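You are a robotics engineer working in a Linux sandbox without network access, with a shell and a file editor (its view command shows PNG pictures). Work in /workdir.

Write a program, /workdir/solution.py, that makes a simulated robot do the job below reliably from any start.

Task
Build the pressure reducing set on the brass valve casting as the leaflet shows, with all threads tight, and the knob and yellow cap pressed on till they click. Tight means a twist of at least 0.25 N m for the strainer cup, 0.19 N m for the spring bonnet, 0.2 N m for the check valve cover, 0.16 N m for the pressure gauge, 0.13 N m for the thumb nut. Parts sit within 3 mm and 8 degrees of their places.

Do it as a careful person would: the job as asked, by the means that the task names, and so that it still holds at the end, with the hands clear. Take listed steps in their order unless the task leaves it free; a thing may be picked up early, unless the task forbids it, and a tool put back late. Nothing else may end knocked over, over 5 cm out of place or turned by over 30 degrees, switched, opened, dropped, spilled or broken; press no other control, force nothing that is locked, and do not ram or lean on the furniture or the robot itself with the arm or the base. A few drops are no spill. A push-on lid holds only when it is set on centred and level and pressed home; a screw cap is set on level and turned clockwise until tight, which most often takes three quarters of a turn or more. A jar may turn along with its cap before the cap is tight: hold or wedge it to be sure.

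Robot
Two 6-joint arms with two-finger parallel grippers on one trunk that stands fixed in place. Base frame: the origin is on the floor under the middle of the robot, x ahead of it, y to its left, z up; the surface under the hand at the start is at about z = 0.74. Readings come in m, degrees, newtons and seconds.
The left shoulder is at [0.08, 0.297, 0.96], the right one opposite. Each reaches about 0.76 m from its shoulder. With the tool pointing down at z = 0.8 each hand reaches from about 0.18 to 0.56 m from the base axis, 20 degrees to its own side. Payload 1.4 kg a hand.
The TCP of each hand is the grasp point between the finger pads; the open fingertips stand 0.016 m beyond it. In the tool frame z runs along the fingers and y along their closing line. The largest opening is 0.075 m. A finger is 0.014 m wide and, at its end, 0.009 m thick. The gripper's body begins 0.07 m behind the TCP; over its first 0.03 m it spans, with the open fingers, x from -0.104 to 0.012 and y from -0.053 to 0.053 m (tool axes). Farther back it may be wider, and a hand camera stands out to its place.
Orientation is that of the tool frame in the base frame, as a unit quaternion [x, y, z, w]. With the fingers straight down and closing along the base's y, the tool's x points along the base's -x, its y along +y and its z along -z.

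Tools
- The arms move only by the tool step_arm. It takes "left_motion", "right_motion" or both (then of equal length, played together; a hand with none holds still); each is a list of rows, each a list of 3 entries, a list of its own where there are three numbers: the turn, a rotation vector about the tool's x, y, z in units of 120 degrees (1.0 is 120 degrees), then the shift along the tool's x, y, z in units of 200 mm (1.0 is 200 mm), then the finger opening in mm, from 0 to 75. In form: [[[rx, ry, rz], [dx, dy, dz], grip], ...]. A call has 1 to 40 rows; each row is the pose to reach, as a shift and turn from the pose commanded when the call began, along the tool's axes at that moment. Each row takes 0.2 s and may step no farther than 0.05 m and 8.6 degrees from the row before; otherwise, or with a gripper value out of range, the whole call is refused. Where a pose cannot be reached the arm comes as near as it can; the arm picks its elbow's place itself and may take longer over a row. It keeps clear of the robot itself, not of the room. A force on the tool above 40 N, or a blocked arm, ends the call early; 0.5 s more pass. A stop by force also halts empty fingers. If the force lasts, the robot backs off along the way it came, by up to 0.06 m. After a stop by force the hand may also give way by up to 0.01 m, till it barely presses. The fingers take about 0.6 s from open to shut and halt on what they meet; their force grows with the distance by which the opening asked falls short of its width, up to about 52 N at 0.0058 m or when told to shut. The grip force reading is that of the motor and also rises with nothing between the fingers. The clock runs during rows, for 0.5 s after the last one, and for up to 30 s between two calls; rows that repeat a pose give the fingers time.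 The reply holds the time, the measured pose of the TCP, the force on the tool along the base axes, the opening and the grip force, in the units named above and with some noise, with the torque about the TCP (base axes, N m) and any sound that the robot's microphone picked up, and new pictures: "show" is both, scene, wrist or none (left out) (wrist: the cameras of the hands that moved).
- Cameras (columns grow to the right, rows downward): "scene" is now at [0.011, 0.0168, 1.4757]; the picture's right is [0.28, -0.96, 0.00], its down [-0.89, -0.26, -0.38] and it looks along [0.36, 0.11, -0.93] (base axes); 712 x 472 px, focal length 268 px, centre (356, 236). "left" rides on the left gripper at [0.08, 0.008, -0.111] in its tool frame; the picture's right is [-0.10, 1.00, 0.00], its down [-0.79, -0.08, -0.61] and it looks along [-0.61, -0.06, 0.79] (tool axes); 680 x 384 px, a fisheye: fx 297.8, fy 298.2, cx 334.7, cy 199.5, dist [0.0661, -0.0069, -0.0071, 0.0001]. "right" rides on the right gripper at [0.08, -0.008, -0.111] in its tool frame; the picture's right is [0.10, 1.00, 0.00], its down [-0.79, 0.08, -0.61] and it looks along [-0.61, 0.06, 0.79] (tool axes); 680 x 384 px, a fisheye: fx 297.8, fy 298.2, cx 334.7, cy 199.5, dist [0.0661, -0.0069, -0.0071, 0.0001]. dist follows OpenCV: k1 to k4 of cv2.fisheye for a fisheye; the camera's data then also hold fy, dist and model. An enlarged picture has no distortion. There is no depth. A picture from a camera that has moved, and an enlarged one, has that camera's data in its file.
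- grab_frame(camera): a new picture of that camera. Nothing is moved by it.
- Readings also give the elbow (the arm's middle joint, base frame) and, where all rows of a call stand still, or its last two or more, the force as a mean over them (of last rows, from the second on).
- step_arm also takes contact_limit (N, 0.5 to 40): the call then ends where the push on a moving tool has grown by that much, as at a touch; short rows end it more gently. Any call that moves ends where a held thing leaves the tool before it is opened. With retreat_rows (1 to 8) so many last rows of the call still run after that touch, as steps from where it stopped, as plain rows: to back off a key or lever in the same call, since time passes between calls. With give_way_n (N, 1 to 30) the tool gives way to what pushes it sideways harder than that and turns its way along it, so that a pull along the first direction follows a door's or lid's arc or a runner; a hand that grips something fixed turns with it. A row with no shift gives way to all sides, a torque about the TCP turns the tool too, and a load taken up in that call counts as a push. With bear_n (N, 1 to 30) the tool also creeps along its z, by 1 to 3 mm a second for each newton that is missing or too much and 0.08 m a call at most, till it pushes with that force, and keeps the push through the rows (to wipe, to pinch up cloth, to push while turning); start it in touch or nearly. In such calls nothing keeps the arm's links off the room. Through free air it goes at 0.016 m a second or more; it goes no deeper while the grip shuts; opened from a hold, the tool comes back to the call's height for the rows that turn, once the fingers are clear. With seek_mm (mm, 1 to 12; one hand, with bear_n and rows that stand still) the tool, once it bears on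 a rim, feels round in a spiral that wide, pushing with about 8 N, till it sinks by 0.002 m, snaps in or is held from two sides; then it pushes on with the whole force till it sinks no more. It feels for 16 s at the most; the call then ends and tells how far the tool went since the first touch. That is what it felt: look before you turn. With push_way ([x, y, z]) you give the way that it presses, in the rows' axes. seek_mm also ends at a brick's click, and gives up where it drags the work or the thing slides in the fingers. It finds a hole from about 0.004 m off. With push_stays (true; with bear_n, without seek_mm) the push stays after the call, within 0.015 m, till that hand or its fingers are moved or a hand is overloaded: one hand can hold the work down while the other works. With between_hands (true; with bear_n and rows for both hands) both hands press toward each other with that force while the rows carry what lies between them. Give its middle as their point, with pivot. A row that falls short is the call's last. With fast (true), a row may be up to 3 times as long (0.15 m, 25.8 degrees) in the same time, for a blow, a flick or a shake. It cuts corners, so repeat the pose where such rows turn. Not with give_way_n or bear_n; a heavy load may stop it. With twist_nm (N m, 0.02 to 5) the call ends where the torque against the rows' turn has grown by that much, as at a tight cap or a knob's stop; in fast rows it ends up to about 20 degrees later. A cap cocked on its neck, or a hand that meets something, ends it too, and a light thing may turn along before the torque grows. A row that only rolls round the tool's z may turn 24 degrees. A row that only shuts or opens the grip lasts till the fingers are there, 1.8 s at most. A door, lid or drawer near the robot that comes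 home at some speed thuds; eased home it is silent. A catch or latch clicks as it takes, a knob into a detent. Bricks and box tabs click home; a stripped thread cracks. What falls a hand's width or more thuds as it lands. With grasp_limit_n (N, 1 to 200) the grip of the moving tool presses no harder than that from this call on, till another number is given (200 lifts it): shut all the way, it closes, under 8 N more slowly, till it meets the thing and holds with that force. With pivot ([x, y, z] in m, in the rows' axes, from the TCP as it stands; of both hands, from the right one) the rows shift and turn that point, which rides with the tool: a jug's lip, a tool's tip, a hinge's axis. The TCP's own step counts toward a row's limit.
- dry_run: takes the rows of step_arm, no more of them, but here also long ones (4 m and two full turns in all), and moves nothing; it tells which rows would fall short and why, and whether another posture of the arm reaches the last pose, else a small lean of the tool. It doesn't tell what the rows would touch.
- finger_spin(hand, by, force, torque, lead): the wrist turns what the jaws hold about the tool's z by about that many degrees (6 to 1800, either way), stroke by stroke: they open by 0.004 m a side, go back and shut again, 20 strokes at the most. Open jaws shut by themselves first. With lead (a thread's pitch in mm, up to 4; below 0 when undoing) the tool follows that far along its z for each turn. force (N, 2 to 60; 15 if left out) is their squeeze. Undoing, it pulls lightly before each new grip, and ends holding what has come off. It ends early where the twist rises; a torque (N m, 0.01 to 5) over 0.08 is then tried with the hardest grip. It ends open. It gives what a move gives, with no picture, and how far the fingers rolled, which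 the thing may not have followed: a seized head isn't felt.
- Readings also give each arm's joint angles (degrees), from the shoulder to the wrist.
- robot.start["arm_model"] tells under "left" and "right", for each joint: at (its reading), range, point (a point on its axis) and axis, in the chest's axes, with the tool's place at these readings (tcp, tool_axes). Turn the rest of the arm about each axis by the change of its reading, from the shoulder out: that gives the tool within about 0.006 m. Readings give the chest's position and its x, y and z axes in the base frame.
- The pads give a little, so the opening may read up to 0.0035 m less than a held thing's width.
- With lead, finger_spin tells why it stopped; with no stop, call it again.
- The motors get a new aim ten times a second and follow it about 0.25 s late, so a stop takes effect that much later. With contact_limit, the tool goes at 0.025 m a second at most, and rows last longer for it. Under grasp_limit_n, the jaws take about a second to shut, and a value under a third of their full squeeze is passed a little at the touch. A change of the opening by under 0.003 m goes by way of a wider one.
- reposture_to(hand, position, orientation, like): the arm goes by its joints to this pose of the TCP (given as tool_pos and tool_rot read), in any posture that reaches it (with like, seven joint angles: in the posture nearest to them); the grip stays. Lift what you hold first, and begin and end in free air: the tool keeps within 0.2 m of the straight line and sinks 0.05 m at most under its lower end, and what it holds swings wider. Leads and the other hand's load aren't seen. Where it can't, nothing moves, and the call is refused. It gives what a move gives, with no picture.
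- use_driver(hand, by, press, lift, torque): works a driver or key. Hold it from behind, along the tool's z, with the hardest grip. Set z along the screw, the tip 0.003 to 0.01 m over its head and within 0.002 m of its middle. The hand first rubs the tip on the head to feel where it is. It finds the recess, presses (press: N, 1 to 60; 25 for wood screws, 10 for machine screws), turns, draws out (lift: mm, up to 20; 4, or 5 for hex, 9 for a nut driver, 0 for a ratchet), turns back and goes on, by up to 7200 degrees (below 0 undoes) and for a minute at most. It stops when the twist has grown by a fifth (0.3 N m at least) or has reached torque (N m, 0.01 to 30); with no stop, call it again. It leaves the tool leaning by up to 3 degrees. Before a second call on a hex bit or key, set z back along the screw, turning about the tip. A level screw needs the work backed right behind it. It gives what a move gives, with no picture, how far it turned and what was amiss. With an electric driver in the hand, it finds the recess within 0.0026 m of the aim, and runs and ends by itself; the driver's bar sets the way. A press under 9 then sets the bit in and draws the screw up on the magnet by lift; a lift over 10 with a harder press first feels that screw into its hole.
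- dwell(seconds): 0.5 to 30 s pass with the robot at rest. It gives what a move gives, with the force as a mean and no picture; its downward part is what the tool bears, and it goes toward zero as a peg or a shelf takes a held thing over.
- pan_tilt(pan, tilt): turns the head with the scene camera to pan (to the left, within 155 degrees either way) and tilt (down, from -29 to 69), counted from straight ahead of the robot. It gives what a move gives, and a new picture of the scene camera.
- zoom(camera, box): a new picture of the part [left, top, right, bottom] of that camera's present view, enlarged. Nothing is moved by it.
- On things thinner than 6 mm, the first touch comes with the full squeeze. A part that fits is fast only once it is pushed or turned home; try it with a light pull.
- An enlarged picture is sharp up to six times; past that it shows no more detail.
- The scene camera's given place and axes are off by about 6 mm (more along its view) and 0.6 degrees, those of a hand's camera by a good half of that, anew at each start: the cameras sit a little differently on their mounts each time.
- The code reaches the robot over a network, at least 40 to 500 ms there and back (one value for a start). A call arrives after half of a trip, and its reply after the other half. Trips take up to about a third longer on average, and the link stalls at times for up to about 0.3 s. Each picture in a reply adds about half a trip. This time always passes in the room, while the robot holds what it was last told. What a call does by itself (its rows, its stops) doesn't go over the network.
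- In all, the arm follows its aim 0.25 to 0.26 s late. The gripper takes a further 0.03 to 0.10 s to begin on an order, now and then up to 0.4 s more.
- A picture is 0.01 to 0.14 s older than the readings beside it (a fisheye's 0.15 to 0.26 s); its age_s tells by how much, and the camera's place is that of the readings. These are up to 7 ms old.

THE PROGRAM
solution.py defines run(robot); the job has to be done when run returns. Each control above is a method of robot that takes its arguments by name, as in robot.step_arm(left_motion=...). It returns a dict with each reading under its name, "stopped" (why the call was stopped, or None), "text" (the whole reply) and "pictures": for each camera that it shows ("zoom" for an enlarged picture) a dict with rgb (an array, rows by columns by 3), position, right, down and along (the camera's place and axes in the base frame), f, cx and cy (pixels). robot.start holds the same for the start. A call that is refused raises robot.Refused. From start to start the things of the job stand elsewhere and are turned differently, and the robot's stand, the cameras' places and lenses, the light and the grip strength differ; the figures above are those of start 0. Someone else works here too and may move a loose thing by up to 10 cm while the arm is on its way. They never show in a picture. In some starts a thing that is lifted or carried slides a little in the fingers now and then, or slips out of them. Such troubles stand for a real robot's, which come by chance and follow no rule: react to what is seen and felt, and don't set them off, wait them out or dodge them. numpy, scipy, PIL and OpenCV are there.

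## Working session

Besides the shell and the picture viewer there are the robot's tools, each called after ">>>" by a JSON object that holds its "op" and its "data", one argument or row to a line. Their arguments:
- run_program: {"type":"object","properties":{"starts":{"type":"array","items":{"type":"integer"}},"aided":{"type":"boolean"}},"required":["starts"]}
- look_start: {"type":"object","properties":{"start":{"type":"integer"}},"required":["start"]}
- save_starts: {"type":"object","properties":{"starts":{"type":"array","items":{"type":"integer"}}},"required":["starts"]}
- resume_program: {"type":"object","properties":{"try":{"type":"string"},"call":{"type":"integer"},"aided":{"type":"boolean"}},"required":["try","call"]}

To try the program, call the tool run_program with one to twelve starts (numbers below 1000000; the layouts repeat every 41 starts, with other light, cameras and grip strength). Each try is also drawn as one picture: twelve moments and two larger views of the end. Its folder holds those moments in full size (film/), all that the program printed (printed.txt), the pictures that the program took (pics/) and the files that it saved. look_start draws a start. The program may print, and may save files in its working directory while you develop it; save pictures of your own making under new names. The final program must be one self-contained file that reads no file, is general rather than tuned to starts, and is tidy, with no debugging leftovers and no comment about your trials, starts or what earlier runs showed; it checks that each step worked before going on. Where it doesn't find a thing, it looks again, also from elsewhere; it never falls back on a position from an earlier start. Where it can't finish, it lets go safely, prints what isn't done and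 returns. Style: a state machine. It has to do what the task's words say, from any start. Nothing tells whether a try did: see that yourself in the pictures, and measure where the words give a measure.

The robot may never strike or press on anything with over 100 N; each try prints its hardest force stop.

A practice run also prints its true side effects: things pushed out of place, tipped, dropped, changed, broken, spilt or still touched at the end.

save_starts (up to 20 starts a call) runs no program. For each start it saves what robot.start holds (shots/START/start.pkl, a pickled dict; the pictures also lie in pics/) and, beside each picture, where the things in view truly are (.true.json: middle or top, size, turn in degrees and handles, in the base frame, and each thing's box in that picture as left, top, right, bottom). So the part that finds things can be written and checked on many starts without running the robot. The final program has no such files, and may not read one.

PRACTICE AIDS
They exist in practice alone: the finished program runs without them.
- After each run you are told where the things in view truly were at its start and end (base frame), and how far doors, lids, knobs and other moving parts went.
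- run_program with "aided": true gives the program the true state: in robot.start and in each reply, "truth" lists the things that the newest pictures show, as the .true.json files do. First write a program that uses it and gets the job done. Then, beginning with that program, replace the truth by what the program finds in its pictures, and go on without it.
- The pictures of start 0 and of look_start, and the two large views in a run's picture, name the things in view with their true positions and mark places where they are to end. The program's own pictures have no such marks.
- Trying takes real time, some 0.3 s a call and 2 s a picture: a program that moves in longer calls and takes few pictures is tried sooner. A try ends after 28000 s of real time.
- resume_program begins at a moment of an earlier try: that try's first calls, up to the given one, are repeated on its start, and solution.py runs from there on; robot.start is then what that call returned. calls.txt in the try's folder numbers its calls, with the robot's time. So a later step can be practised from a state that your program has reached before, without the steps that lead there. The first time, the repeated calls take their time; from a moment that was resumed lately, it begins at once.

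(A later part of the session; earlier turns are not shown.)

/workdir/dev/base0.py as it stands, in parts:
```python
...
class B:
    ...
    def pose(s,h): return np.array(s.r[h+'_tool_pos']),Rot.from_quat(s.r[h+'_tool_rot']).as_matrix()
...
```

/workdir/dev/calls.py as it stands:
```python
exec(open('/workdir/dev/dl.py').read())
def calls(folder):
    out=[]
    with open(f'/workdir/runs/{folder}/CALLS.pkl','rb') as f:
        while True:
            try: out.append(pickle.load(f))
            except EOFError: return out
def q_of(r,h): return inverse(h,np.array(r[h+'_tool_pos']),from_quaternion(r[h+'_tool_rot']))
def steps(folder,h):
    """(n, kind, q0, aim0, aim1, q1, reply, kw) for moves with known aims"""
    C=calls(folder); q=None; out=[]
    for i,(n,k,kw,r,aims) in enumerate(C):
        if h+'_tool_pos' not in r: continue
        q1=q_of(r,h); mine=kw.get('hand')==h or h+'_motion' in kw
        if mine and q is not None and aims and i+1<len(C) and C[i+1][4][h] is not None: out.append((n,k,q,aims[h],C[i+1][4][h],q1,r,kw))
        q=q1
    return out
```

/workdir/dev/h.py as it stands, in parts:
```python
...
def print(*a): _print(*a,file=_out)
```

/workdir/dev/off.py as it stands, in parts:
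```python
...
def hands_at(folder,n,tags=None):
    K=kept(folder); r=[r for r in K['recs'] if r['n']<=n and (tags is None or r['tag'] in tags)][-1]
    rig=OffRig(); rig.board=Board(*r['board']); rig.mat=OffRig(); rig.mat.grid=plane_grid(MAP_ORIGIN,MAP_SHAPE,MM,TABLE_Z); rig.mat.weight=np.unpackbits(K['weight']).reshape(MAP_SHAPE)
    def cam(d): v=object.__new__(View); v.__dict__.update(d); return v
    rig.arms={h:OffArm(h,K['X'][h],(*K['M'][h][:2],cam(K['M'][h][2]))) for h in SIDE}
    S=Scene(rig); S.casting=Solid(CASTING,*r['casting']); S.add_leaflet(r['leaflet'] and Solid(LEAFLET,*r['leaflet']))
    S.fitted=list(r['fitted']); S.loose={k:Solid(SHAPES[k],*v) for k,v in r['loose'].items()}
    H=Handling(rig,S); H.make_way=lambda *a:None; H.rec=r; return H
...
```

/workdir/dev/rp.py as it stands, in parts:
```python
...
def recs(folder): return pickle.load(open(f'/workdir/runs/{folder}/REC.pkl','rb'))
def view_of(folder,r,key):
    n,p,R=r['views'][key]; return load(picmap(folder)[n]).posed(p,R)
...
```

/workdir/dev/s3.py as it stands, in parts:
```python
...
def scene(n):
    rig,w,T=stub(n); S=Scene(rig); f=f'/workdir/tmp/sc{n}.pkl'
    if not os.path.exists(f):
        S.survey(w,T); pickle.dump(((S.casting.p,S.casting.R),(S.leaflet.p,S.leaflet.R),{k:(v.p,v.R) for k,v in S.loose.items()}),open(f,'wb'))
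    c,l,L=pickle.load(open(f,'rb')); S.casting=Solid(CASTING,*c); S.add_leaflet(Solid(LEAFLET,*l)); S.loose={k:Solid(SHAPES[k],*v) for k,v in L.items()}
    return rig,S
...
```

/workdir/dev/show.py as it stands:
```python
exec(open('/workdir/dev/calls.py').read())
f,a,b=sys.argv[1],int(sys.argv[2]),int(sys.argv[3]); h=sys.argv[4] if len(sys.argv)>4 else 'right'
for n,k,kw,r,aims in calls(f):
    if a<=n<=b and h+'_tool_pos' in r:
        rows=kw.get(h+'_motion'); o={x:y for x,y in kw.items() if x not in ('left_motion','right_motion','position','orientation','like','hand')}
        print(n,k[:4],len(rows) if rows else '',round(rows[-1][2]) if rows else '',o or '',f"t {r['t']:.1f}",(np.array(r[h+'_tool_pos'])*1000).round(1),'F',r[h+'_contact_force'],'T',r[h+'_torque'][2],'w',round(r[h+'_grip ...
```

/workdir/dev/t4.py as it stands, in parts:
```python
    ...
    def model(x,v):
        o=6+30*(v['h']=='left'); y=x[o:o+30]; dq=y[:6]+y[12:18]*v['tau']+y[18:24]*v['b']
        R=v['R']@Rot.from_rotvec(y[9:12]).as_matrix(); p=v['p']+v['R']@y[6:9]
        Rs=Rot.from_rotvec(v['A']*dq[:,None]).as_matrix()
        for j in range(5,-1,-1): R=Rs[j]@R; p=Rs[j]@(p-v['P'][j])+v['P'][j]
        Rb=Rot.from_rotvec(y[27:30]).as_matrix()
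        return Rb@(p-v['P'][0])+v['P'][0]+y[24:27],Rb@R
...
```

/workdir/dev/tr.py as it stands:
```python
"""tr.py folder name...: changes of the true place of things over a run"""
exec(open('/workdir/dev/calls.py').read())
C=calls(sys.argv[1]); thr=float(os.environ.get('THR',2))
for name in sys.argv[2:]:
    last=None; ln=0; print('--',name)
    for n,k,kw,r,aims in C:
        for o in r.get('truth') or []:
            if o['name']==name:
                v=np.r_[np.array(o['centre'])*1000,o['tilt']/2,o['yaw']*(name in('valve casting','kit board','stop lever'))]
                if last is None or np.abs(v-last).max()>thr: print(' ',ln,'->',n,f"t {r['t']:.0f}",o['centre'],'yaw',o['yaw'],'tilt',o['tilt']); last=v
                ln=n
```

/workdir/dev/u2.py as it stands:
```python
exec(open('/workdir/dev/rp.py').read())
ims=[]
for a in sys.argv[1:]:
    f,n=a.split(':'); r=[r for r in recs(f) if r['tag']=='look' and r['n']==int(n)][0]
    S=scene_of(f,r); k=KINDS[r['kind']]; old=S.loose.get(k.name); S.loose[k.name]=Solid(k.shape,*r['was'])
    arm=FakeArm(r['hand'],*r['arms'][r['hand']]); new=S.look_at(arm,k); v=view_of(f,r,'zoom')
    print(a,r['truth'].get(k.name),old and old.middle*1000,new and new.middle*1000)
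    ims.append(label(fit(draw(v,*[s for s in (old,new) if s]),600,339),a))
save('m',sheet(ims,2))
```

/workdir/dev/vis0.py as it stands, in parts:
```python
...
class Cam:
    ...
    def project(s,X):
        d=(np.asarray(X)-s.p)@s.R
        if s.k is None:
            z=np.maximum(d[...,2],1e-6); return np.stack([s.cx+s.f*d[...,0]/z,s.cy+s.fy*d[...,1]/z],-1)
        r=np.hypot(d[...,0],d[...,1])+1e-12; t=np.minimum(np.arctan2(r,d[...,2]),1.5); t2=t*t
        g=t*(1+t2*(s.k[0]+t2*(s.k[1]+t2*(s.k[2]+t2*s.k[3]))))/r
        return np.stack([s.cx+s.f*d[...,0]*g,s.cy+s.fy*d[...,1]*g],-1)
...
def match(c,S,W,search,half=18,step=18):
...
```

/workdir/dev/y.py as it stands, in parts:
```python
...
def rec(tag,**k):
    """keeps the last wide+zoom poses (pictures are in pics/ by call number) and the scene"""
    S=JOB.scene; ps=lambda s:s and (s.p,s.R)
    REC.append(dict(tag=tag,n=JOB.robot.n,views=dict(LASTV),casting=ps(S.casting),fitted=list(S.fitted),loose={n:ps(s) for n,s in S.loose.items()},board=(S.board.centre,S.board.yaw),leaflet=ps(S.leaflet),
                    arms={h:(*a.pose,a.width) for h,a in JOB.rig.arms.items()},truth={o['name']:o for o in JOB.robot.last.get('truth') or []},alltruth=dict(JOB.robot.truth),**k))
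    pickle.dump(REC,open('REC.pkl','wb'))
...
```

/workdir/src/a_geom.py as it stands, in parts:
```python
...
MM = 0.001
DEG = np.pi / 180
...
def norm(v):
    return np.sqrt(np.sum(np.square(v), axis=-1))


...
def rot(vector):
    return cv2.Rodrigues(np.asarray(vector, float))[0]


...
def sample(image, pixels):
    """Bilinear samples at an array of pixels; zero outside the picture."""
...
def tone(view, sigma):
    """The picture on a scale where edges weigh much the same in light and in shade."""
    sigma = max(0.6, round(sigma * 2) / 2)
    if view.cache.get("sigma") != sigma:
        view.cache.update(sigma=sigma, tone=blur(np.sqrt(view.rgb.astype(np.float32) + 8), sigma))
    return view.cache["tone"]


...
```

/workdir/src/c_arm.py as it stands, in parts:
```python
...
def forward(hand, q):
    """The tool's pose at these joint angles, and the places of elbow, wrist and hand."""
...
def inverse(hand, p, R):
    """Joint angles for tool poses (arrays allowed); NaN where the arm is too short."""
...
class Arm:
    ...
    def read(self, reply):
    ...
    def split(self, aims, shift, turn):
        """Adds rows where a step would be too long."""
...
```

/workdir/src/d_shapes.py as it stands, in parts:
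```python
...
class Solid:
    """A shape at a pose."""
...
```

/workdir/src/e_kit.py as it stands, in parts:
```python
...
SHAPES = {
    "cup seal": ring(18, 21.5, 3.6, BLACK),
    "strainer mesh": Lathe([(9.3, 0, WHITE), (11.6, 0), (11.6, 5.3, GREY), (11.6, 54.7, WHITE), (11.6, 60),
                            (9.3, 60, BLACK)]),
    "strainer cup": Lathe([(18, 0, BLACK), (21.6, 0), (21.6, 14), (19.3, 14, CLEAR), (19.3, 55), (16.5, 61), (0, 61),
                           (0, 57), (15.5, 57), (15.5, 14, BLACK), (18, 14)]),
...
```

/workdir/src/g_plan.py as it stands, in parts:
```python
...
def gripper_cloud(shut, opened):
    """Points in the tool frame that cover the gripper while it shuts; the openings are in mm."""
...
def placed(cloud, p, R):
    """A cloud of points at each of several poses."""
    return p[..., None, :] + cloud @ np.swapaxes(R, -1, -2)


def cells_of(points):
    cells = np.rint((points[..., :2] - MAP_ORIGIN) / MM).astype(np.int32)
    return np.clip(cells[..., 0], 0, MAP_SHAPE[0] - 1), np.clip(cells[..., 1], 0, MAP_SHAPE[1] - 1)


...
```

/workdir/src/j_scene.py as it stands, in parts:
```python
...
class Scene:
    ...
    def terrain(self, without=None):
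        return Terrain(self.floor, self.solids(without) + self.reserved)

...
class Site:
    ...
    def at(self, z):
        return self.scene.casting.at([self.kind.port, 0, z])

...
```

```bash
cd /workdir; cat > dev/path.py <<'E'
"""path.py folder n: clearance along the rows of a call"""
exec(open('/workdir/dev/off.py').read())
for a in sys.argv[1:]:
    f,n=a.split(':'); n=int(n); H=hands_at(f,n); C={c[0]:c for c in calls(f)}; _,k,kw,r,aims=C[n]; h='left' if 'left_motion' in kw else 'right'; arm=H.rig.arms[h]
    p0,R0,_=forward(h,aims[h]); T=H.scene.terrain(H.rec.get('kind')); cloud=gripper_cloud(0,50); print(a,h,H.rec['tag'],H.rec.get('kind'))
    for t,s,g in kw[h+'_motion']:
        q=inverse(h,p0+R0@np.array(s)*.2,R0@rot(np.array(t)*120*DEG)); p,R=arm.model.pose(q,np.zeros(6)); P=placed(cloud,p,R); gap=P[:,2]-np.maximum(T.floor,T.things)[cells_of(P)]; i=gap.argmin()
        e,w,c=forward(h,q)[2]
        print('  ',(p*1000).round(),'pitch',round(np.arctan2(R[2,0],-R[2,2])/DEG),'side',round(R[2,1]/DEG),'gap',round(gap[i]*1000),'at',(cloud[i]*1000).round(),(P[i]*1000).round(),'centre',(c*1000).round(),(q/DEG).round())
E
python3 dev/path.py 027_start8:701 027_start16:999 027_start16:1100
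```

```text
027_start8:701 left look setting knob
   [522. -85. 807.] pitch -48 side 0 gap 50 at [ 100.  -22. -108.] [393. -13. 804.] centre [441. -25. 954.] [-40.  51.  82.  -3.  -1.  -3.]
   [492. -75. 787.] pitch -40 side 9 gap 22 at [ 6. -9.  4.] [485. -79. 779.] centre [416. -38. 945.] [-43.  51.  83.   4.   3.   6.]
   [462. -61. 774.] pitch -30 side 16 gap 9 at [  6. -30.  16.] [444. -77. 749.] centre [391. -49. 937.] [-47.  50.  84.  11.   7.  14.]
   [434. -45. 766.] pitch -18 side 21 gap -1 at [  6. -30.  16.] [414. -53. 739.] centre [364. -58. 929.] [-50.  50.  86.  18.  11.  23.]
   [408. -28. 764.] pitch -6 side 23 gap -17 at [  6. -30.  16.] [387. -27. 737.] centre [337. -64. 923.] [-53.  50.  87.  25.  15.  31.]
   [385. -12. 768.] pitch 8 side 22 gap -8 at [ -3. -16.  16.] [377. -11. 746.] centre [310. -68. 919.] [-56.  50.  88.  32.  19.  40.]
   [365.   3. 776.] pitch 19 side 18 gap 8 at [-5.  8. 16.] [378.  -2. 762.] centre [283. -70. 915.] [-59.  49.  89.  39.  23.  49.]
   [349.  15. 787.] pitch 29 side 10 gap 21 at [-5. 30. 16.] [377.  -0. 775.] centre [257. -70. 913.] [-62.  49.  90.  46.  27.  57.]
   [334.  24. 801.] pitch 36 side 0 gap 44 at [-5. 30. 16.] [359.   7. 784.] centre [232. -68. 913.] [-65.  49.  91.  53.  31.  66.]
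   [334.  24. 801.] pitch 36 side 0 gap 44 at [-5. 30. 16.] [359.   7. 784.] centre [232. -68. 913.] [-65.  49.  91.  53.  31.  66.]
027_start16:999 left look pressure gauge
   [ 306. -104.  814.] pitch -48 side 0 gap 59 at [ 6. 30. 16.] [336. -96. 799.] centre [257. -30. 960.] [-59.  30. 119. -18.  -1.  -0.]
   [322. -89. 795.] pitch -40 side 10 gap 34 at [  6. -30.  16.] [ 301. -107.  774.] centre [264. -44. 951.] [-59.  34. 113.  -8.   5.   9.]
   [336. -72. 781.] pitch -30 side 17 gap 16 at [  6. -30.  16.] [315. -83. 756.] centre [271. -55. 942.] [-59.  38. 107.   2.  10.  18.]
   [349. -53. 773.] pitch -17 side 23 gap 5 at [  6. -30.  16.] [328. -56. 745.] centre [276. -66. 934.] [-59.  42. 101.  12.  15.  27.]
   [360. -35. 771.] pitch -3 side 25 gap -11 at [  6. -30.  16.] [340. -30. 743.] centre [281. -75. 926.] [-59.  45.  94.  22.  20.  36.]
   [370. -18. 774.] pitch 11 side 24 gap -8 at [ -5. -30.  16.] [350. -15. 746.] centre [285. -82. 919.] [-60.  49.  88.  32.  26.  45.]
   [380.  -4. 781.] pitch 24 side 19 gap 1 at [ -5. -30.  16.] [360.   7. 755.] centre [288. -88. 912.] [-60.  53.  82.  42.  31.  54.]
   [389.   6. 791.] pitch 35 side 10 gap 15 at [ -5. -30.  16.] [371.  26. 769.] centre [290. -94. 906.] [-60.  57.  76.  52.  36.  63.]
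   [398.  13. 803.] pitch 42 side -1 gap 24 at [-103.  -52.  -60.] [278. -32. 778.] centre [292. -97. 901.] [-60.  61.  70.  62.  41.  72.]
   [398.  13. 803.] pitch 42 side -1 gap 24 at [-103.  -52.  -60.] [278. -32. 778.] centre [292. -97. 901.] [-60.  61.  70.  62.  41.  72.]
027_start16:1100 left look pressure gauge
   [ 452. -184.  806.] pitch -48 side 0 gap 51 at [ 6. 30. 16.] [ 481. -173.  791.] centre [ 391. -119.  954.] [-52.  59.  67.   5.  -1.  -0.]
   [ 430. -160.  784.] pitch -39 side 8 gap 24 at [  6. -30.  16.] [ 410. -180.  764.] centre [ 368. -122.  943.] [-54.  58.  69.  13.   4.   7.]
   [ 408. -132.  769.] pitch -29 side 15 gap 4 at [  6. -30.  16.] [ 387. -145.  744.] centre [ 345. -123.  934.] [-56.  57.  71.  20.   9.  15.]
   [ 387. -103.  761.] pitch -17 side 20 gap -6 at [  6. -30.  16.] [ 366. -108.  734.] centre [ 322. -122.  926.] [-58.  57.  73.  27.  14.  23.]
   [368. -74. 760.] pitch -3 side 23 gap -7 at [  6. -30.  16.] [347. -70. 733.] centre [ 299. -119.  920.] [-60.  56.  75.  34.  19.  30.]
   [352. -46. 766.] pitch 10 side 22 gap -14 at [  6. -30.  16.] [332. -34. 740.] centre [ 276. -114.  915.] [-62.  55.  77.  41.  24.  38.]
   [338. -21. 777.] pitch 23 side 17 gap -2 at [ -5. -30.  16.] [317. -11. 752.] centre [ 254. -108.  912.] [-65.  55.  79.  48.  29.  45.]
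   [327.  -1. 793.] pitch 34 side 10 gap 17 at [ -5. -30.  16.] [308.  19. 771.] centre [ 232. -101.  911.] [-67.  54.  81.  56.  34.  53.]
   [318.  15. 811.] pitch 42 side 0 gap 41 at [-5. 30. 16.] [344.  -1. 795.] centre [212. -93. 911.] [-69.  54.  83.  63.  39.  61.]
   [318.  15. 811.] pitch 42 side 0 gap 41 at [-5. 30. 16.] [344.  -1. 795.] centre [212. -93. 911.] [-69.  54.  83.  63.  39.  61.]
```

```bash
cd /workdir; sed -n '/== check valve cover/,/== test/p' runs/027_start9/OUT.txt | cut -c1-150 | grep -v 'closed at' | head -56; echo; sed -n '/== pressure gauge/,/== stop/p' runs/027_start13/OUT.txt | cut -c1-900
```

```text
== check valve cover t 1219
  look l check valve cover mat 1 c0.19 s0.19 s0.19 s0.00 [] moved None tilt None 102 n 915
  look l check valve cover mat 1 c0.18 s0.18 s0.18 s0.00 [] moved None tilt None 102 n 921
!! fetch the check valve cover is not where it was seen t 1236 n 921 {'name': 'check valve cover', 'centre': [0.321, -0.106, 0.755], 'size': [0.032, 0
Setback in fetch: the check valve cover is not where it was seen
SURVEY t 1253 missing ['check valve cover'] casting [ 414.39 -247.38] 88 sh 0.53 tilted {} mem 347
  scan left [0.3  0.38] ['check valve cover']
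  scan left [0.3  0.22] ['check valve cover']
  scan left [0.3  0.06] ['check valve cover']
  scan right [ 0.3 -0.1] []
  look l check valve cover mat 1 c0.14 s0.14 s0.14 s0.00 [] moved None tilt None 102 n 969
  look l check valve cover mat 1 c0.18 s0.18 s0.18 s0.00 [] moved None tilt None 102 n 975
!! fetch the check valve cover is not where it was seen t 1304 n 975 {'name': 'check valve cover', 'centre': [0.321, -0.106, 0.755], 'size': [0.032, 0
Setback in fetch: the check valve cover is not where it was seen
SURVEY t 1320 missing ['check valve cover'] casting [ 414.39 -247.38] 88 sh 0.53 tilted {} mem 349
  scan left [0.3  0.38] ['check valve cover']
  scan left [0.3  0.22] ['check valve cover']
  scan left [0.3  0.06] ['check valve cover']
  scan right [ 0.3 -0.1] []
  look r check valve cover mat 1 c0.53 s0.52 [0.63] moved [ 0.47 -0.04 -0.03] tilt 103 102 n 1022
  pick r check valve cover c 4.5 lean -108 at [ 0.31 -0.11] w 33/31.0 ok True t 1370
    held [0.51] d [-0.62  0.4   0.25] axis [-54.8    0.28]
  put [ 0.3  -0.23  0.76] q 1
  look l check valve cover mat 1 c0.21 s0.67 [0.69] moved [-0.86  3.3  -1.17] tilt 103 104 n 1060
  pick l check valve cover c 7.2 lean 42 at [ 0.3  -0.22] w 33/48.8 ok False t 1394
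  look r check valve cover mat 1 c0.45 s0.38 [0.63] moved [-0.56  2.09 -0.  ] tilt 102 104 n 1068
  pick r check valve cover c 2.0 lean -90 at [ 0.3  -0.22] w 33/31.4 ok True t 1412
    held [0.58] d [-0.83  0.19  0.28] axis [-57.28  -0.42]
  put [ 0.3  -0.23  0.76] q 1
  look l check valve cover mat 1 c0.27 s0.65 [0.7] moved [ 0.1   1.92 -1.12] tilt 104 104 n 1100
  pick l check valve cover c 7.2 lean 42 at [ 0.3  -0.22] w 33/48.8 ok False t 1433
  look r check valve cover mat 1 c0.44 s0.36 [0.64] moved [-0.31  2.31 -0.01] tilt 102 104 n 1108
  pick r check valve cover c 2.0 lean -90 at [ 0.3  -0.22] w 33/31.7 ok True t 1457
    held [0.59] d [-0.2   0.11  0.08] axis [-57.29   0.29]
  put [ 0.3  -0.23  0.76] q 1
  look l check valve cover mat 1 c0.32 s0.63 [0.7] moved [-0.7   2.15 -1.16] tilt 103 104 n 1145
  pick l check valve cover c 7.2 lean 42 at [ 0.31 -0.22] w 33/48.8 ok False t 1478
  look r check valve cover mat 1 c0.42 s0.37 [0.66] moved [-0.23  1.72 -0.02] tilt 102 104 n 1153
  pick r check valve cover c 2.0 lean -90 at [ 0.3  -0.22] w 33/31.1 ok True t 1497
    held [0.59] d [0.02 0.45 0.06] axis [-57.3   -0.22]
  put [ 0.3  -0.23  0.76] q 1
  look l check valve cover mat 1 c0.25 s0.69 [0.7] moved [-0.11  2.46 -1.21] tilt 103 104 n 1185
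  pick l check valve cover c 7.2 lean 42 at [ 0.31 -0.22] w 33/48.8 ok False t 1518
  look r check valve cover mat 1 c0.42 s0.39 [0.65] moved [-0.3   1.13 -0.01] tilt 102 104 n 1193
  pick r check valve cover c 2.0 lean -90 at [ 0.3  -0.22] w 33/31.3 ok True t 1540
    held [0.6] d [0.44 0.24 0.09] axis [-57.29  -0.24]
  put [ 0.3  -0.23  0.76] q 1
  look l check valve cover mat 1 c0.29 s0.72 [0.72] moved [-0.09  0.84 -1.16] tilt 103 104 n 1228
  pick l check valve cover c 7.3 lean 42 at [ 0.31 -0.22] w 33/48.8 ok False t 1561
  look r check valve cover mat 1 c0.50 s0.40 [0.66] moved [-0.31  2.27 -0.02] tilt 102 104 n 1236
  pick r check valve cover c 2.0 lean -90 at [ 0.3  -0.22] w 33/31.4 ok True t 1583
    held [0.58] d [0.23 0.72 0.02] axis [-57.29  -0.45]
  put [ 0.3  -0.23  0.76] q 1
  look l check valve cover mat 1 c0.29 s0.65 [0.68] moved [ 0.15  1.57 -1.12] tilt 103 104 n 1271
  pick l check valve cover c 7.2 lean 42 at [ 0.31 -0.22] w 33/48.8 ok False t 1604
!! fetch the check valve cover was handled often, to no avail t 1604 n 1271 {'name': 'check valve cover', 'centre': [0.307, -0.215, 0.755], 'size': [0

== pressure gauge t 1624
  look r pressure gauge mat 1 c0.92 s0.92 [0.7] moved [-0.57  0.54  0.2 ] tilt 0 None n 1217
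    closed at [-0.57 -1.16 -0.2 ]
  pick r pressure gauge c 1.0 lean 0 at [0.35 0.04] w 41/39.2 ok True t 1638
    yaw 110 span -205 30 d 470
    held [0.88] d [ 0.04  0.43 -0.  ] axis [-0.12 -0.56]
    port mat 1 [0.57] moved [-0.26 -0.76] -0.0
    enter True L[-2.4 -0.9 51.1] S[ 1.   0.5 48.8] E[ 0.5 -0.1 38.1] start 44 n 1245
    fasten False 193! 234 226! 234 23 6! [ 5 8 14 6 12 8 5 3 8 10 8 12 6 9 8 11 11 7 10 8 10 9 ]False 2! [ 8 7 9 9 11 7 8 11 7 9 11 11 7 12 6 11 10 7 11 10 8 11 ]False 3! [ 5 8 12 11 11 8 12 8 11 12 12 9 12 8 9 10 13 11 8 9 8 8 ]False -126 -234 -235 -235 -235 -235 [-1.4  0.3 43.3] F 1
    held [0.48] d [ 4.13  0.21 -0.09] axis [-5.3   0.02]
    port mat 1 f0.52 [0.41, 0.61] moved [-0.94 -0.34] -4.6
    enter True L[ 0.  -0.1 53.4] S[-0.2  0.6 50.2] E[ 0.6 -1.1 44.5] start 44 n 1397
    fasten True 205 235 235 234 80 2! [ 7 7 6 15 12 11 9 10 10 10 12 9 10 13 8 11 9 12 12 11 7 12 ]False 54! [ 11 7 10 7 7 9 10 10 5 8 10 9 12 11 10 7 10 9 8 12 10 10 ]False 1! [ 9 8 5 10 6 8 0 5 4 8 8 6 7 4 6 31 53 ]True [ 2.6  5.6 35.3] F -0
    port mat 1 f0.30 [0.43, 0.39, 0.28, 0.38, 0.28, 0.34] moved [ 0.83 -0.16] -0.4
    SEEN dz 1.3 tilt 0 sh 0.94 TRUE None  t 2156 n 1508
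== stop lever t 2156
```

```bash
cd /workdir; sed -n '/== fibre washer/,/== check valve t/p' runs/027_start7/OUT.txt | cut -c1-150 | grep -v 'closed at' | head -40; THR=5 python3 dev/tr.py 027_start5 'slip ring' | tail -5;  THR=3 python3 dev/tr.py 027_start11 'slip ring' | tail -7; THR=6 python3 dev/tr.py 027_start9 'check valve cover' | head -24
```

```text
== fibre washer t 1148
  look l fibre washer mat 0 c0.87 [0.91] moved [-1.08  2.79 -0.05] tilt 0 0 n 826
  pick l fibre washer c 2.5 lean 0 at [0.42 0.11] w 33/31.3 ok True t 1167
  put [ 0.31 -0.07  0.74] q 0
  look r fibre washer mat 1 c0.88 s1.11 [0.94] moved [1.58 0.57 0.07] tilt 0 0 n 852
  pick r fibre washer c 0.9 lean 0 at [ 0.31 -0.07] w 33/30.8 ok True t 1195
    yaw 105 span -50 25 d 486
    held [0.27, 0.5] d [2.19 0.25 1.1 ] axis [-1.86 -0.08]
    port mat 1 [0.64] moved [-0.17 -0.21] -0.1
    enter False L[-1.  -0.2 61.6] S[ 2.1  0.9 57.9] E[ 3.  -1.  56.5] start 50 n 875
    held [0.36, 0.4, 0.4, 0.31, 0.56] d [3.02 0.04 1.39] axis [6.99 0.04]
    port mat 1 [0.64] moved [-0.09  0.11] 0.0
    enter False L[-0.5 -0.8 63.3] S[-0.8 -0.5 57.6] E[ 0.5  0.3 56.1] start 50 n 892
    held [0.34, 0.44, 0.37, 0.33, 0.36, 0.4, 0.28, 0.43] d [1.19 0.11 1.53] axis [ 1.28 -0.07]
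    port mat 1 [0.66] moved [-0.27 -0.1 ] -0.1
    enter False L[ 0.2 -0.1 65.1] S[ 0.6  0.1 55.4] E[-0.  -1.  53.7] start 50 n 909
    held [0.38, 0.4, 0.39, 0.28, 0.37, 0.38, 0.25, 0.42] d [ 1.23  0.14 -0.  ] axis [-1.03 -0.02]
    port mat 1 [0.61] moved [ 0.31 -0.13] 0.0
    enter False L[ 0.3 -0.  65.6] S[ 0.2  0.2 56.4] E[ 0.1 -1.5 54.9] start 50 n 926
    held [0.42, 0.41, 0.41, 0.24, 0.31, 0.33, 0.27, 0.43] d [ 1.05  0.24 -0.  ] axis [-1.32 -0.06]
    port mat 1 [0.62] moved [-0.12 -0.36] -0.0
    enter False L[ 1.   0.6 64.7] S[ 0.1  0.2 56.2] E[ 0.3 -1.5 54.6] start 50 n 943
!! fit the fibre washer did not go in t 1369 n 945 {'name': 'fibre washer', 'centre': [0.506, -0.133, 0.818], 'size': [0.032, 0.032, 0.004], 'yaw': -7
Setback in fit: the fibre washer did not go in
  put [ 0.39 -0.36  0.74] q 0
SURVEY t 1399 missing [] casting [ 505.75 -180.16] 84 sh 0.47 tilted {'test point cap': 90} mem 357
  look r fibre washer mat 1 c0.99 s1.13 [0.94] moved [-2.23  0.02  0.05] tilt 0 0 n 979
  pick r fibre washer c 0.9 lean 0 at [ 0.39 -0.36] w 33/31.2 ok True t 1416
    yaw 105 span -55 25 d 485
    held [0.75] d [-0.36  0.21  0.  ] axis [ 0.46 -0.07]
    port mat 1 [0.69] moved [ 0.81 -1.11] -0.2
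    enter True L[ 0.5  0.5 64.2] S[ 0.2  0.6 51.1]  start 50 n 999
    port mat 1 [0.59] moved [-0.05  0.36] 0.0
    SEEN dz -0.1 tilt 0 sh 0.95 TRUE [ 0.04 -1.69] dz 0 tilt 0  t 1444 n 1009
== check valve t 1444
  545 -> 546 t 722 [0.424, -0.16, 0.817] yaw -114.0 tilt 0
  546 -> 547 t 723 [0.422, -0.16, 0.809] yaw -114.0 tilt 1
  550 -> 551 t 744 [0.424, -0.16, 0.807] yaw -115.0 tilt 14
  810 -> 811 t 1032 [0.425, -0.161, 0.803] yaw -114.0 tilt 0
  964 -> 965 t 1244 [0.421, -0.155, 0.803] yaw -122.0 tilt 0
  436 -> 437 t 631 [0.336, -0.301, 0.87] yaw 11.0 tilt 0
  437 -> 438 t 632 [0.335, -0.301, 0.832] yaw 11.0 tilt 0
  444 -> 445 t 640 [0.335, -0.3, 0.825] yaw 11.0 tilt 1
  446 -> 447 t 642 [0.337, -0.3, 0.821] yaw 11.0 tilt 1
  448 -> 449 t 644 [0.333, -0.3, 0.809] yaw 11.0 tilt 2
  451 -> 452 t 648 [0.335, -0.301, 0.807] yaw 12.0 tilt 15
  688 -> 689 t 948 [0.336, -0.301, 0.802] yaw 17.0 tilt 0
-- check valve cover
  0 -> 1 t 1 [0.321, -0.106, 0.755] yaw -62.0 tilt 102
  1032 -> 1033 t 1370 [0.322, -0.106, 0.783] yaw -61.0 tilt 102
  1042 -> 1043 t 1375 [0.308, -0.216, 0.781] yaw -13.0 tilt 90
  1047 -> 1048 t 1380 [0.305, -0.218, 0.76] yaw -13.0 tilt 90
  1049 -> 1050 t 1382 [0.304, -0.214, 0.755] yaw 9.0 tilt 104
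  1075 -> 1076 t 1412 [0.305, -0.212, 0.785] yaw 6.0 tilt 102
  1088 -> 1089 t 1420 [0.307, -0.217, 0.76] yaw -15.0 tilt 90
  1090 -> 1091 t 1422 [0.306, -0.215, 0.755] yaw 8.0 tilt 104
  1120 -> 1121 t 1457 [0.307, -0.215, 0.786] yaw 7.0 tilt 103
  1133 -> 1134 t 1465 [0.306, -0.218, 0.76] yaw -12.0 tilt 91
  1135 -> 1136 t 1468 [0.306, -0.215, 0.755] yaw 9.0 tilt 104
  1160 -> 1161 t 1497 [0.308, -0.213, 0.783] yaw 8.0 tilt 103
  1173 -> 1174 t 1505 [0.307, -0.218, 0.76] yaw -13.0 tilt 91
  1175 -> 1176 t 1508 [0.306, -0.215, 0.755] yaw 8.0 tilt 104
  1203 -> 1204 t 1540 [0.308, -0.213, 0.785] yaw 6.0 tilt 103
  1216 -> 1217 t 1548 [0.307, -0.219, 0.76] yaw -14.0 tilt 91
  1218 -> 1219 t 1550 [0.306, -0.216, 0.755] yaw 8.0 tilt 104
  1247 -> 1248 t 1583 [0.307, -0.214, 0.785] yaw 6.0 tilt 103
  1259 -> 1260 t 1591 [0.307, -0.218, 0.76] yaw -13.0 tilt 91
  1261 -> 1262 t 1594 [0.307, -0.215, 0.755] yaw 8.0 tilt 104
```

```bash
cd /workdir; python3 dev/show.py 027_start13 1240 1282 | cut -c1-260 | sed 's/  */ /g' | awk 'NR<36||NR%3==0'; THR=1.5 python3 dev/tr.py 027_start13 'valve casting' | tail -5;  THR=1.5 python3 dev/tr.py 027_start13 'pressure gauge' | tail -5
```

```text
1240 repo t 1654.2 [ 491. -130.9 841.1] F [-5.8, -2.6, -2.3] T 0.02 w 39.2 53.4 roll -83.4 
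1241 repo t 1655.0 [ 492.5 -130.1 841.3] F [3.4, 1.7, -0.1] T 0.01 w 39.2 52.7 roll -83.2 
1242 repo t 1655.9 [ 491.9 -130.8 839.9] F [3.7, 1.7, 0.0] T -0.02 w 39.2 52.5 roll -83.2 
1243 repo t 1656.8 [ 489.8 -131.2 833.9] F [4.6, 1.9, -0.8] T 0.0 w 39.2 52.5 roll -83.3 
1244 step 3 0 t 1658.0 [ 492.8 -130. 831.5] F [0.6, 0.5, 3.4] T 0.0 w 39.2 53.0 roll -83.5 
1245 step 3 0 {'bear_n': 8, 'seek_mm': 8} t 1675.9 [ 491.6 -130.3 821. ] F [7.6, 5.7, 9.4] T -0.02 w 39.2 53.4 roll -85.4 
1246 repo t 1677.0 [ 491.4 -129.4 822.2] F [1.4, 1.3, 0.3] T -0.07 w 39.2 52.8 roll -85.5 
1247 step 29 0 {'twist_nm': 0.24, 'bear_n': 4} t 1684.7 [ 485.5 -127. 821.2] F [-6.3, -1.7, -2.4] T -0.08 w 39.1 52.3 roll 97.8 stopped in row 29 (right hand): the torque grew by the amount asked; the commanded pose is now the measured one 
1248 step 1 49 t 1686.5 [ 489.1 -126.2 822.1] F [0.2, -0.1, 0.1] T 0.05 w 49.1 0.1 roll 97.8 
1249 repo t 1687.5 [ 489.6 -126.3 822.4] F [0.1, 0.3, 0.3] T 0.03 w 49.1 0.1 roll 97.7 
1250 step 15 49 {'fast': True} t 1691.2 [ 491.8 -127.7 824.7] F [4.6, 3.7, -0.3] T -0.07 w 49.1 0.1 roll -114.0 
1251 repo t 1692.1 [ 491.6 -129.3 824.6] F [4.4, 3.0, -0.4] T -0.05 w 49.1 0.0 roll -114.0 
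1252 repo t 1693.0 [ 491.7 -129.5 824.7] F [-0.2, 0.2, -0.5] T -0.04 w 49.1 0.0 roll -114.0 
1253 repo t 1693.8 [ 493.1 -129. 826.7] F [-4.8, -2.6, -1.7] T 0.0 w 49.4 0.6 roll -114.0 
1254 step 1 0 t 1695.4 [ 490.8 -131.2 827.2] F [-2.4, -0.8, 0.5] T 0.01 w 39.2 53.3 roll -113.9 
1255 step 32 0 {'twist_nm': 0.24} t 1702.6 [ 487.5 -124.7 827.3] F [4.0, 0.4, 1.1] T 0.08 w 39.2 53.5 roll 110.9 
1256 step 1 49 t 1703.7 [ 487.4 -124.9 826.2] F [4.2, 1.8, -0.7] T 0.03 w 49.2 0.2 roll 111.4 
1257 step 16 49 {'fast': True} t 1707.7 [ 492.9 -128.7 823.7] F [0.5, 1.4, -0.7] T -0.02 w 49.2 0.1 roll -113.9 
1258 repo t 1708.6 [ 492.8 -128.4 824.2] F [3.9, 1.7, 0.0] T -0.03 w 49.2 0.0 roll -114.0 
1259 step 1 0 t 1709.7 [ 490.8 -131. 823.8] F [1.9, 2.5, -0.7] T -0.07 w 39.4 53.1 roll -114.0 
1260 step 32 0 {'twist_nm': 0.24} t 1722.2 [ 486.4 -125.3 824. ] F [-5.0, -0.5, -1.4] T -0.28 w 39.4 52.6 roll 102.6 stopped in row 32 (right hand): the torque grew by the amount asked; the commanded pose is now the measured one 
1261 step 1 49 t 1723.6 [ 488.5 -124.5 826. ] F [-4.8, -0.7, -0.5] T -0.04 w 49.1 0.0 roll 102.3 
1262 repo t 1724.5 [ 488.8 -124.5 826.2] F [-1.1, 0.1, 0.2] T -0.01 w 49.1 0.1 roll 102.4 
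1263 step 16 49 {'fast': True} t 1728.4 [ 492.1 -127.8 822.1] F [4.3, 2.8, -1.2] T -0.01 w 49.1 0.1 roll -113.9 
1264 repo t 1729.2 [ 492.2 -128.1 822.9] F [3.1, 1.8, -0.5] T -0.1 w 49.1 0.0 roll -114.0 
1265 repo t 1730.1 [ 492.2 -130.1 824. ] F [-1.1, -0.1, -0.5] T -0.01 w 49.1 0.2 roll -114.1 
1266 repo t 1731.0 [ 494. -128.8 826.6] F [-3.6, -1.0, 0.8] T 0.03 w 49.1 0.1 roll -114.1 
1267 repo t 1731.9 [ 492.8 -129.1 821.9] F [-4.9, -2.2, 0.3] T -0.02 w 49.1 0.0 roll -113.8 
1268 step 1 0 t 1733.5 [ 491.3 -130.5 822.1] F [1.5, 0.2, 2.0] T 0.02 w 39.1 53.1 roll -113.8 
1269 step 32 0 {'twist_nm': 0.24} t 1740.8 [ 488.2 -123.3 823.1] F [7.5, 1.5, -2.5] T 0.12 w 39.1 53.1 roll 110.6 
1270 step 1 49 t 1742.7 [ 488.2 -123.9 822.4] F [0.6, 0.4, 0.0] T 0.03 w 49.4 0.0 roll 110.6 
1271 step 16 49 {'fast': True} t 1746.6 [ 493.2 -129. 821.8] F [4.1, 1.7, -0.3] T -0.01 w 49.4 0.0 roll -113.9 
1272 repo t 1747.5 [ 491.6 -129. 821.3] F [5.5, 1.9, -0.2] T -0.02 w 49.4 0.1 roll -113.9 
1273 repo t 1748.4 [ 491.8 -129.1 821.4] F [-0.2, 0.4, -1.7] T -0.04 w 49.4 0.0 roll -114.1 
1274 repo t 1749.3 [ 493.4 -129.4 823.2] F [-0.6, -0.6, -0.9] T -0.03 w 49.4 0.0 roll -114.1 
1275 step 1 0 t 1750.8 [ 491.3 -130.2 823.6] F [-4.9, -2.6, -0.1] T 0.03 w 39.3 52.5 roll -114.1 
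1278 step 6 0 {'bear_n': 14.4} t 1756.4 [ 489.9 -131. 822.8] F [5.4, 3.4, 9.9] T 0.03 w 39.3 52.9 roll -84.9 
1281 step 3 0 {'bear_n': 14.4} t 1760.2 [ 489.7 -131.4 821.8] F [-3.2, -1.2, 13.1] T 0.14 w 39.3 52.8 roll -81.4 
  71 -> 72 t 99 [0.451, -0.242, 0.773] yaw 72.0 tilt 0
  791 -> 792 t 1025 [0.453, -0.243, 0.773] yaw 71.0 tilt 0
  1244 -> 1245 t 1676 [0.451, -0.242, 0.773] yaw 71.0 tilt 1
  1246 -> 1247 t 1685 [0.441, -0.241, 0.773] yaw 68.0 tilt 0
  1359 -> 1360 t 1874 [0.442, -0.239, 0.773] yaw 67.0 tilt 0
-- pressure gauge
```

```bash
cd /workdir; rm -f tmp/m.png; grep 'look . test point' runs/027_start8/OUT.txt | head -4; python3 dev/u2.py 027_start9:915 027_start9:921 $(grep 'look . test point' runs/027_start8/OUT.txt | head -4 | awk '{print "027_start8:"$NF}') | cut -c1-60
```

```text
  look r test point cap mat 1 c0.77 s0.77 [0.59] moved [-0.   -0.94  0.02] tilt 90 90 n 1177
  look l test point cap mat 1 c1.05 s1.02 [0.73] moved [0.94 1.02 0.01] tilt 91 89 n 1204
  look r test point cap mat 1 c0.60 s1.17 [0.75] moved [-3.45 -5.4  -0.01] tilt 0 180 n 1235
  look r test point cap mat 1 c1.12 s1.12 [0.79] moved [0.34 0.79 0.01] tilt 0 180 n 1363
027_start9:915 {'name': 'check valve cover', 'centre': [0.32
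027_start9:921 {'name': 'check valve cover', 'centre': [0.32
027_start8:1177 {'name': 'test point cap', 'centre': [0.447,
027_start8:1204 {'name': 'test point cap', 'centre': [0.355,
027_start8:1235 {'name': 'test point cap', 'centre': [0.331,
027_start8:1363 {'name': 'test point cap', 'centre': [0.356,
```

View /workdir/tmp/m.png

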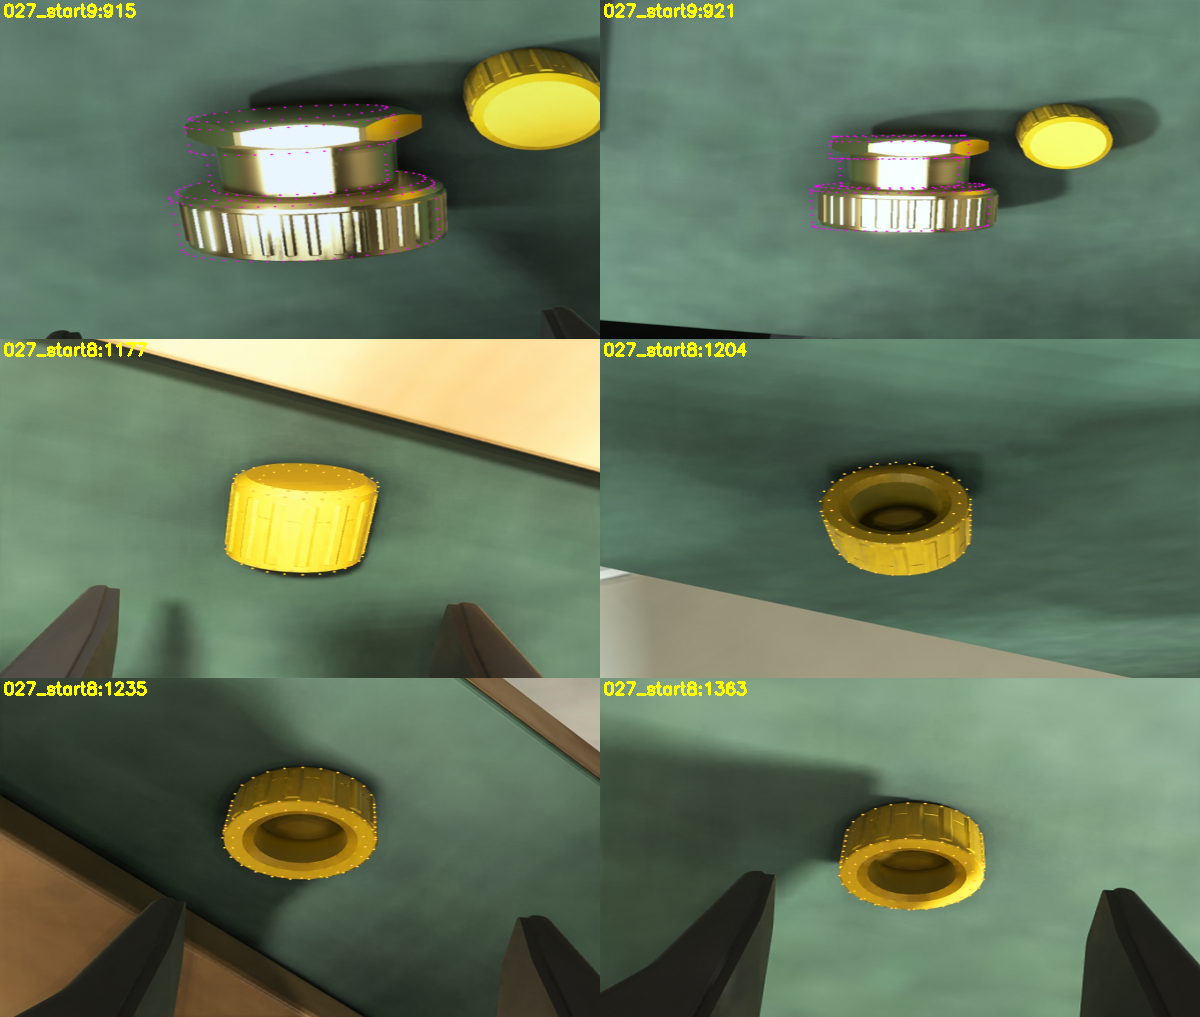

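```bash
cd /workdir; cat > tmp/a.py <<'E'
exec(open('/workdir/dev/rp.py').read())
for n in (1235,1363,1204):
    f='027_start8'; r=[r for r in recs(f) if r['tag']=='look' and r['n']==n][0]; v=view_of(f,r,'zoom'); s=Solid(SHAPES['test point cap'],*r['loose']['test point cap'])
    im=tone(v,1.0); a=np.linspace(0,2*np.pi,90)
    def strength(rad,h):
        P=lambda rr:v.project(s.at(np.c_[rr*np.cos(a),rr*np.sin(a),0*a+h]*MM)); return norm(sample(im,P(rad+.15))-sample(im,P(rad-.15))).mean()
    print(n,'face',[(round(x,1),round(float(strength(x,17)),2)) for x in np.arange(5.2,8.6,.2) if strength(x,17)>=max(strength(x-.2,17),strength(x+.2,17))])
    G=np.array([[strength(x,h) for x in np.arange(4,5.4,.1)] for h in np.arange(15,17,.2)]); i,j=np.unravel_index(G.argmax(),G.shape); print('  lip',4+.1*j,15+.2*i,G.max())
    G=np.array([strength(4.8,h) for h in np.arange(2,14,.5)]); print('  floor',G.round(2))
for f in sorted(glob.glob('/workdir/runs/027_*')):
    for l in open(f+'/OUT.txt'):
        m=re.match(r'  look . (.*) mat . (.*) \[',l)
        if m and max(float(x[1:]) for x in m[2].split())<0.4: print(f[-8:],l[:130].rstrip())
E
python3 tmp/a.py
```

```text
1235 face [(np.float64(6.0), 1.13), (np.float64(6.6), 0.79), (np.float64(7.4), 1.9)]
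  lip 4.9 15.0 1.9744443
  floor [0.41 0.43 0.41 0.43 0.43 0.54 0.74 0.77 0.92 0.93 0.95 0.85 0.87 0.69 0.54 0.48 0.5  0.51 0.55 0.64 0.8  1.08 0.98 1.18]
1363 face [(np.float64(5.8), 1.26), (np.float64(7.2), 1.31)]
  lip 4.9 15.0 2.0977526
  floor [0.39 0.38 0.37 0.38 0.39 0.46 0.72 0.59 0.68 0.72 0.75 0.71 0.72 0.71 0.88 0.75 0.51 0.47 0.49 0.52 0.58 0.75 1.09 1.  ]
1204 face [(np.float64(5.2), 1.05), (np.float64(7.0), 1.75)]
  lip 5.4 16.6 1.0624051
  floor [0.49 0.51 0.53 0.54 0.49 0.66 1.01 1.02 0.99 0.97 0.95 1.06 1.06 0.68 0.47 0.44 0.46 0.52 0.61 0.78 1.05 0.67 0.78 1.18]Traceback (most recent call last):
  File "/workdir/tmp/a.py", line 13, in <module>
    if m and max(float(x[1:]) for x in m[2].split())<0.4: print(f[-8:],l[:130].rstrip())
             ~~~^^^^^^^^^^^^^^^^^^^^^^^^^^^^^^^^^^^^
  File "/workdir/tmp/a.py", line 13, in <genexpr>
    if m and max(float(x[1:]) for x in m[2].split())<0.4: print(f[-8:],l[:130].rstrip())
                 ~~~~~^^^^^^^
ValueError: could not convert string to float: '0.84]'
```

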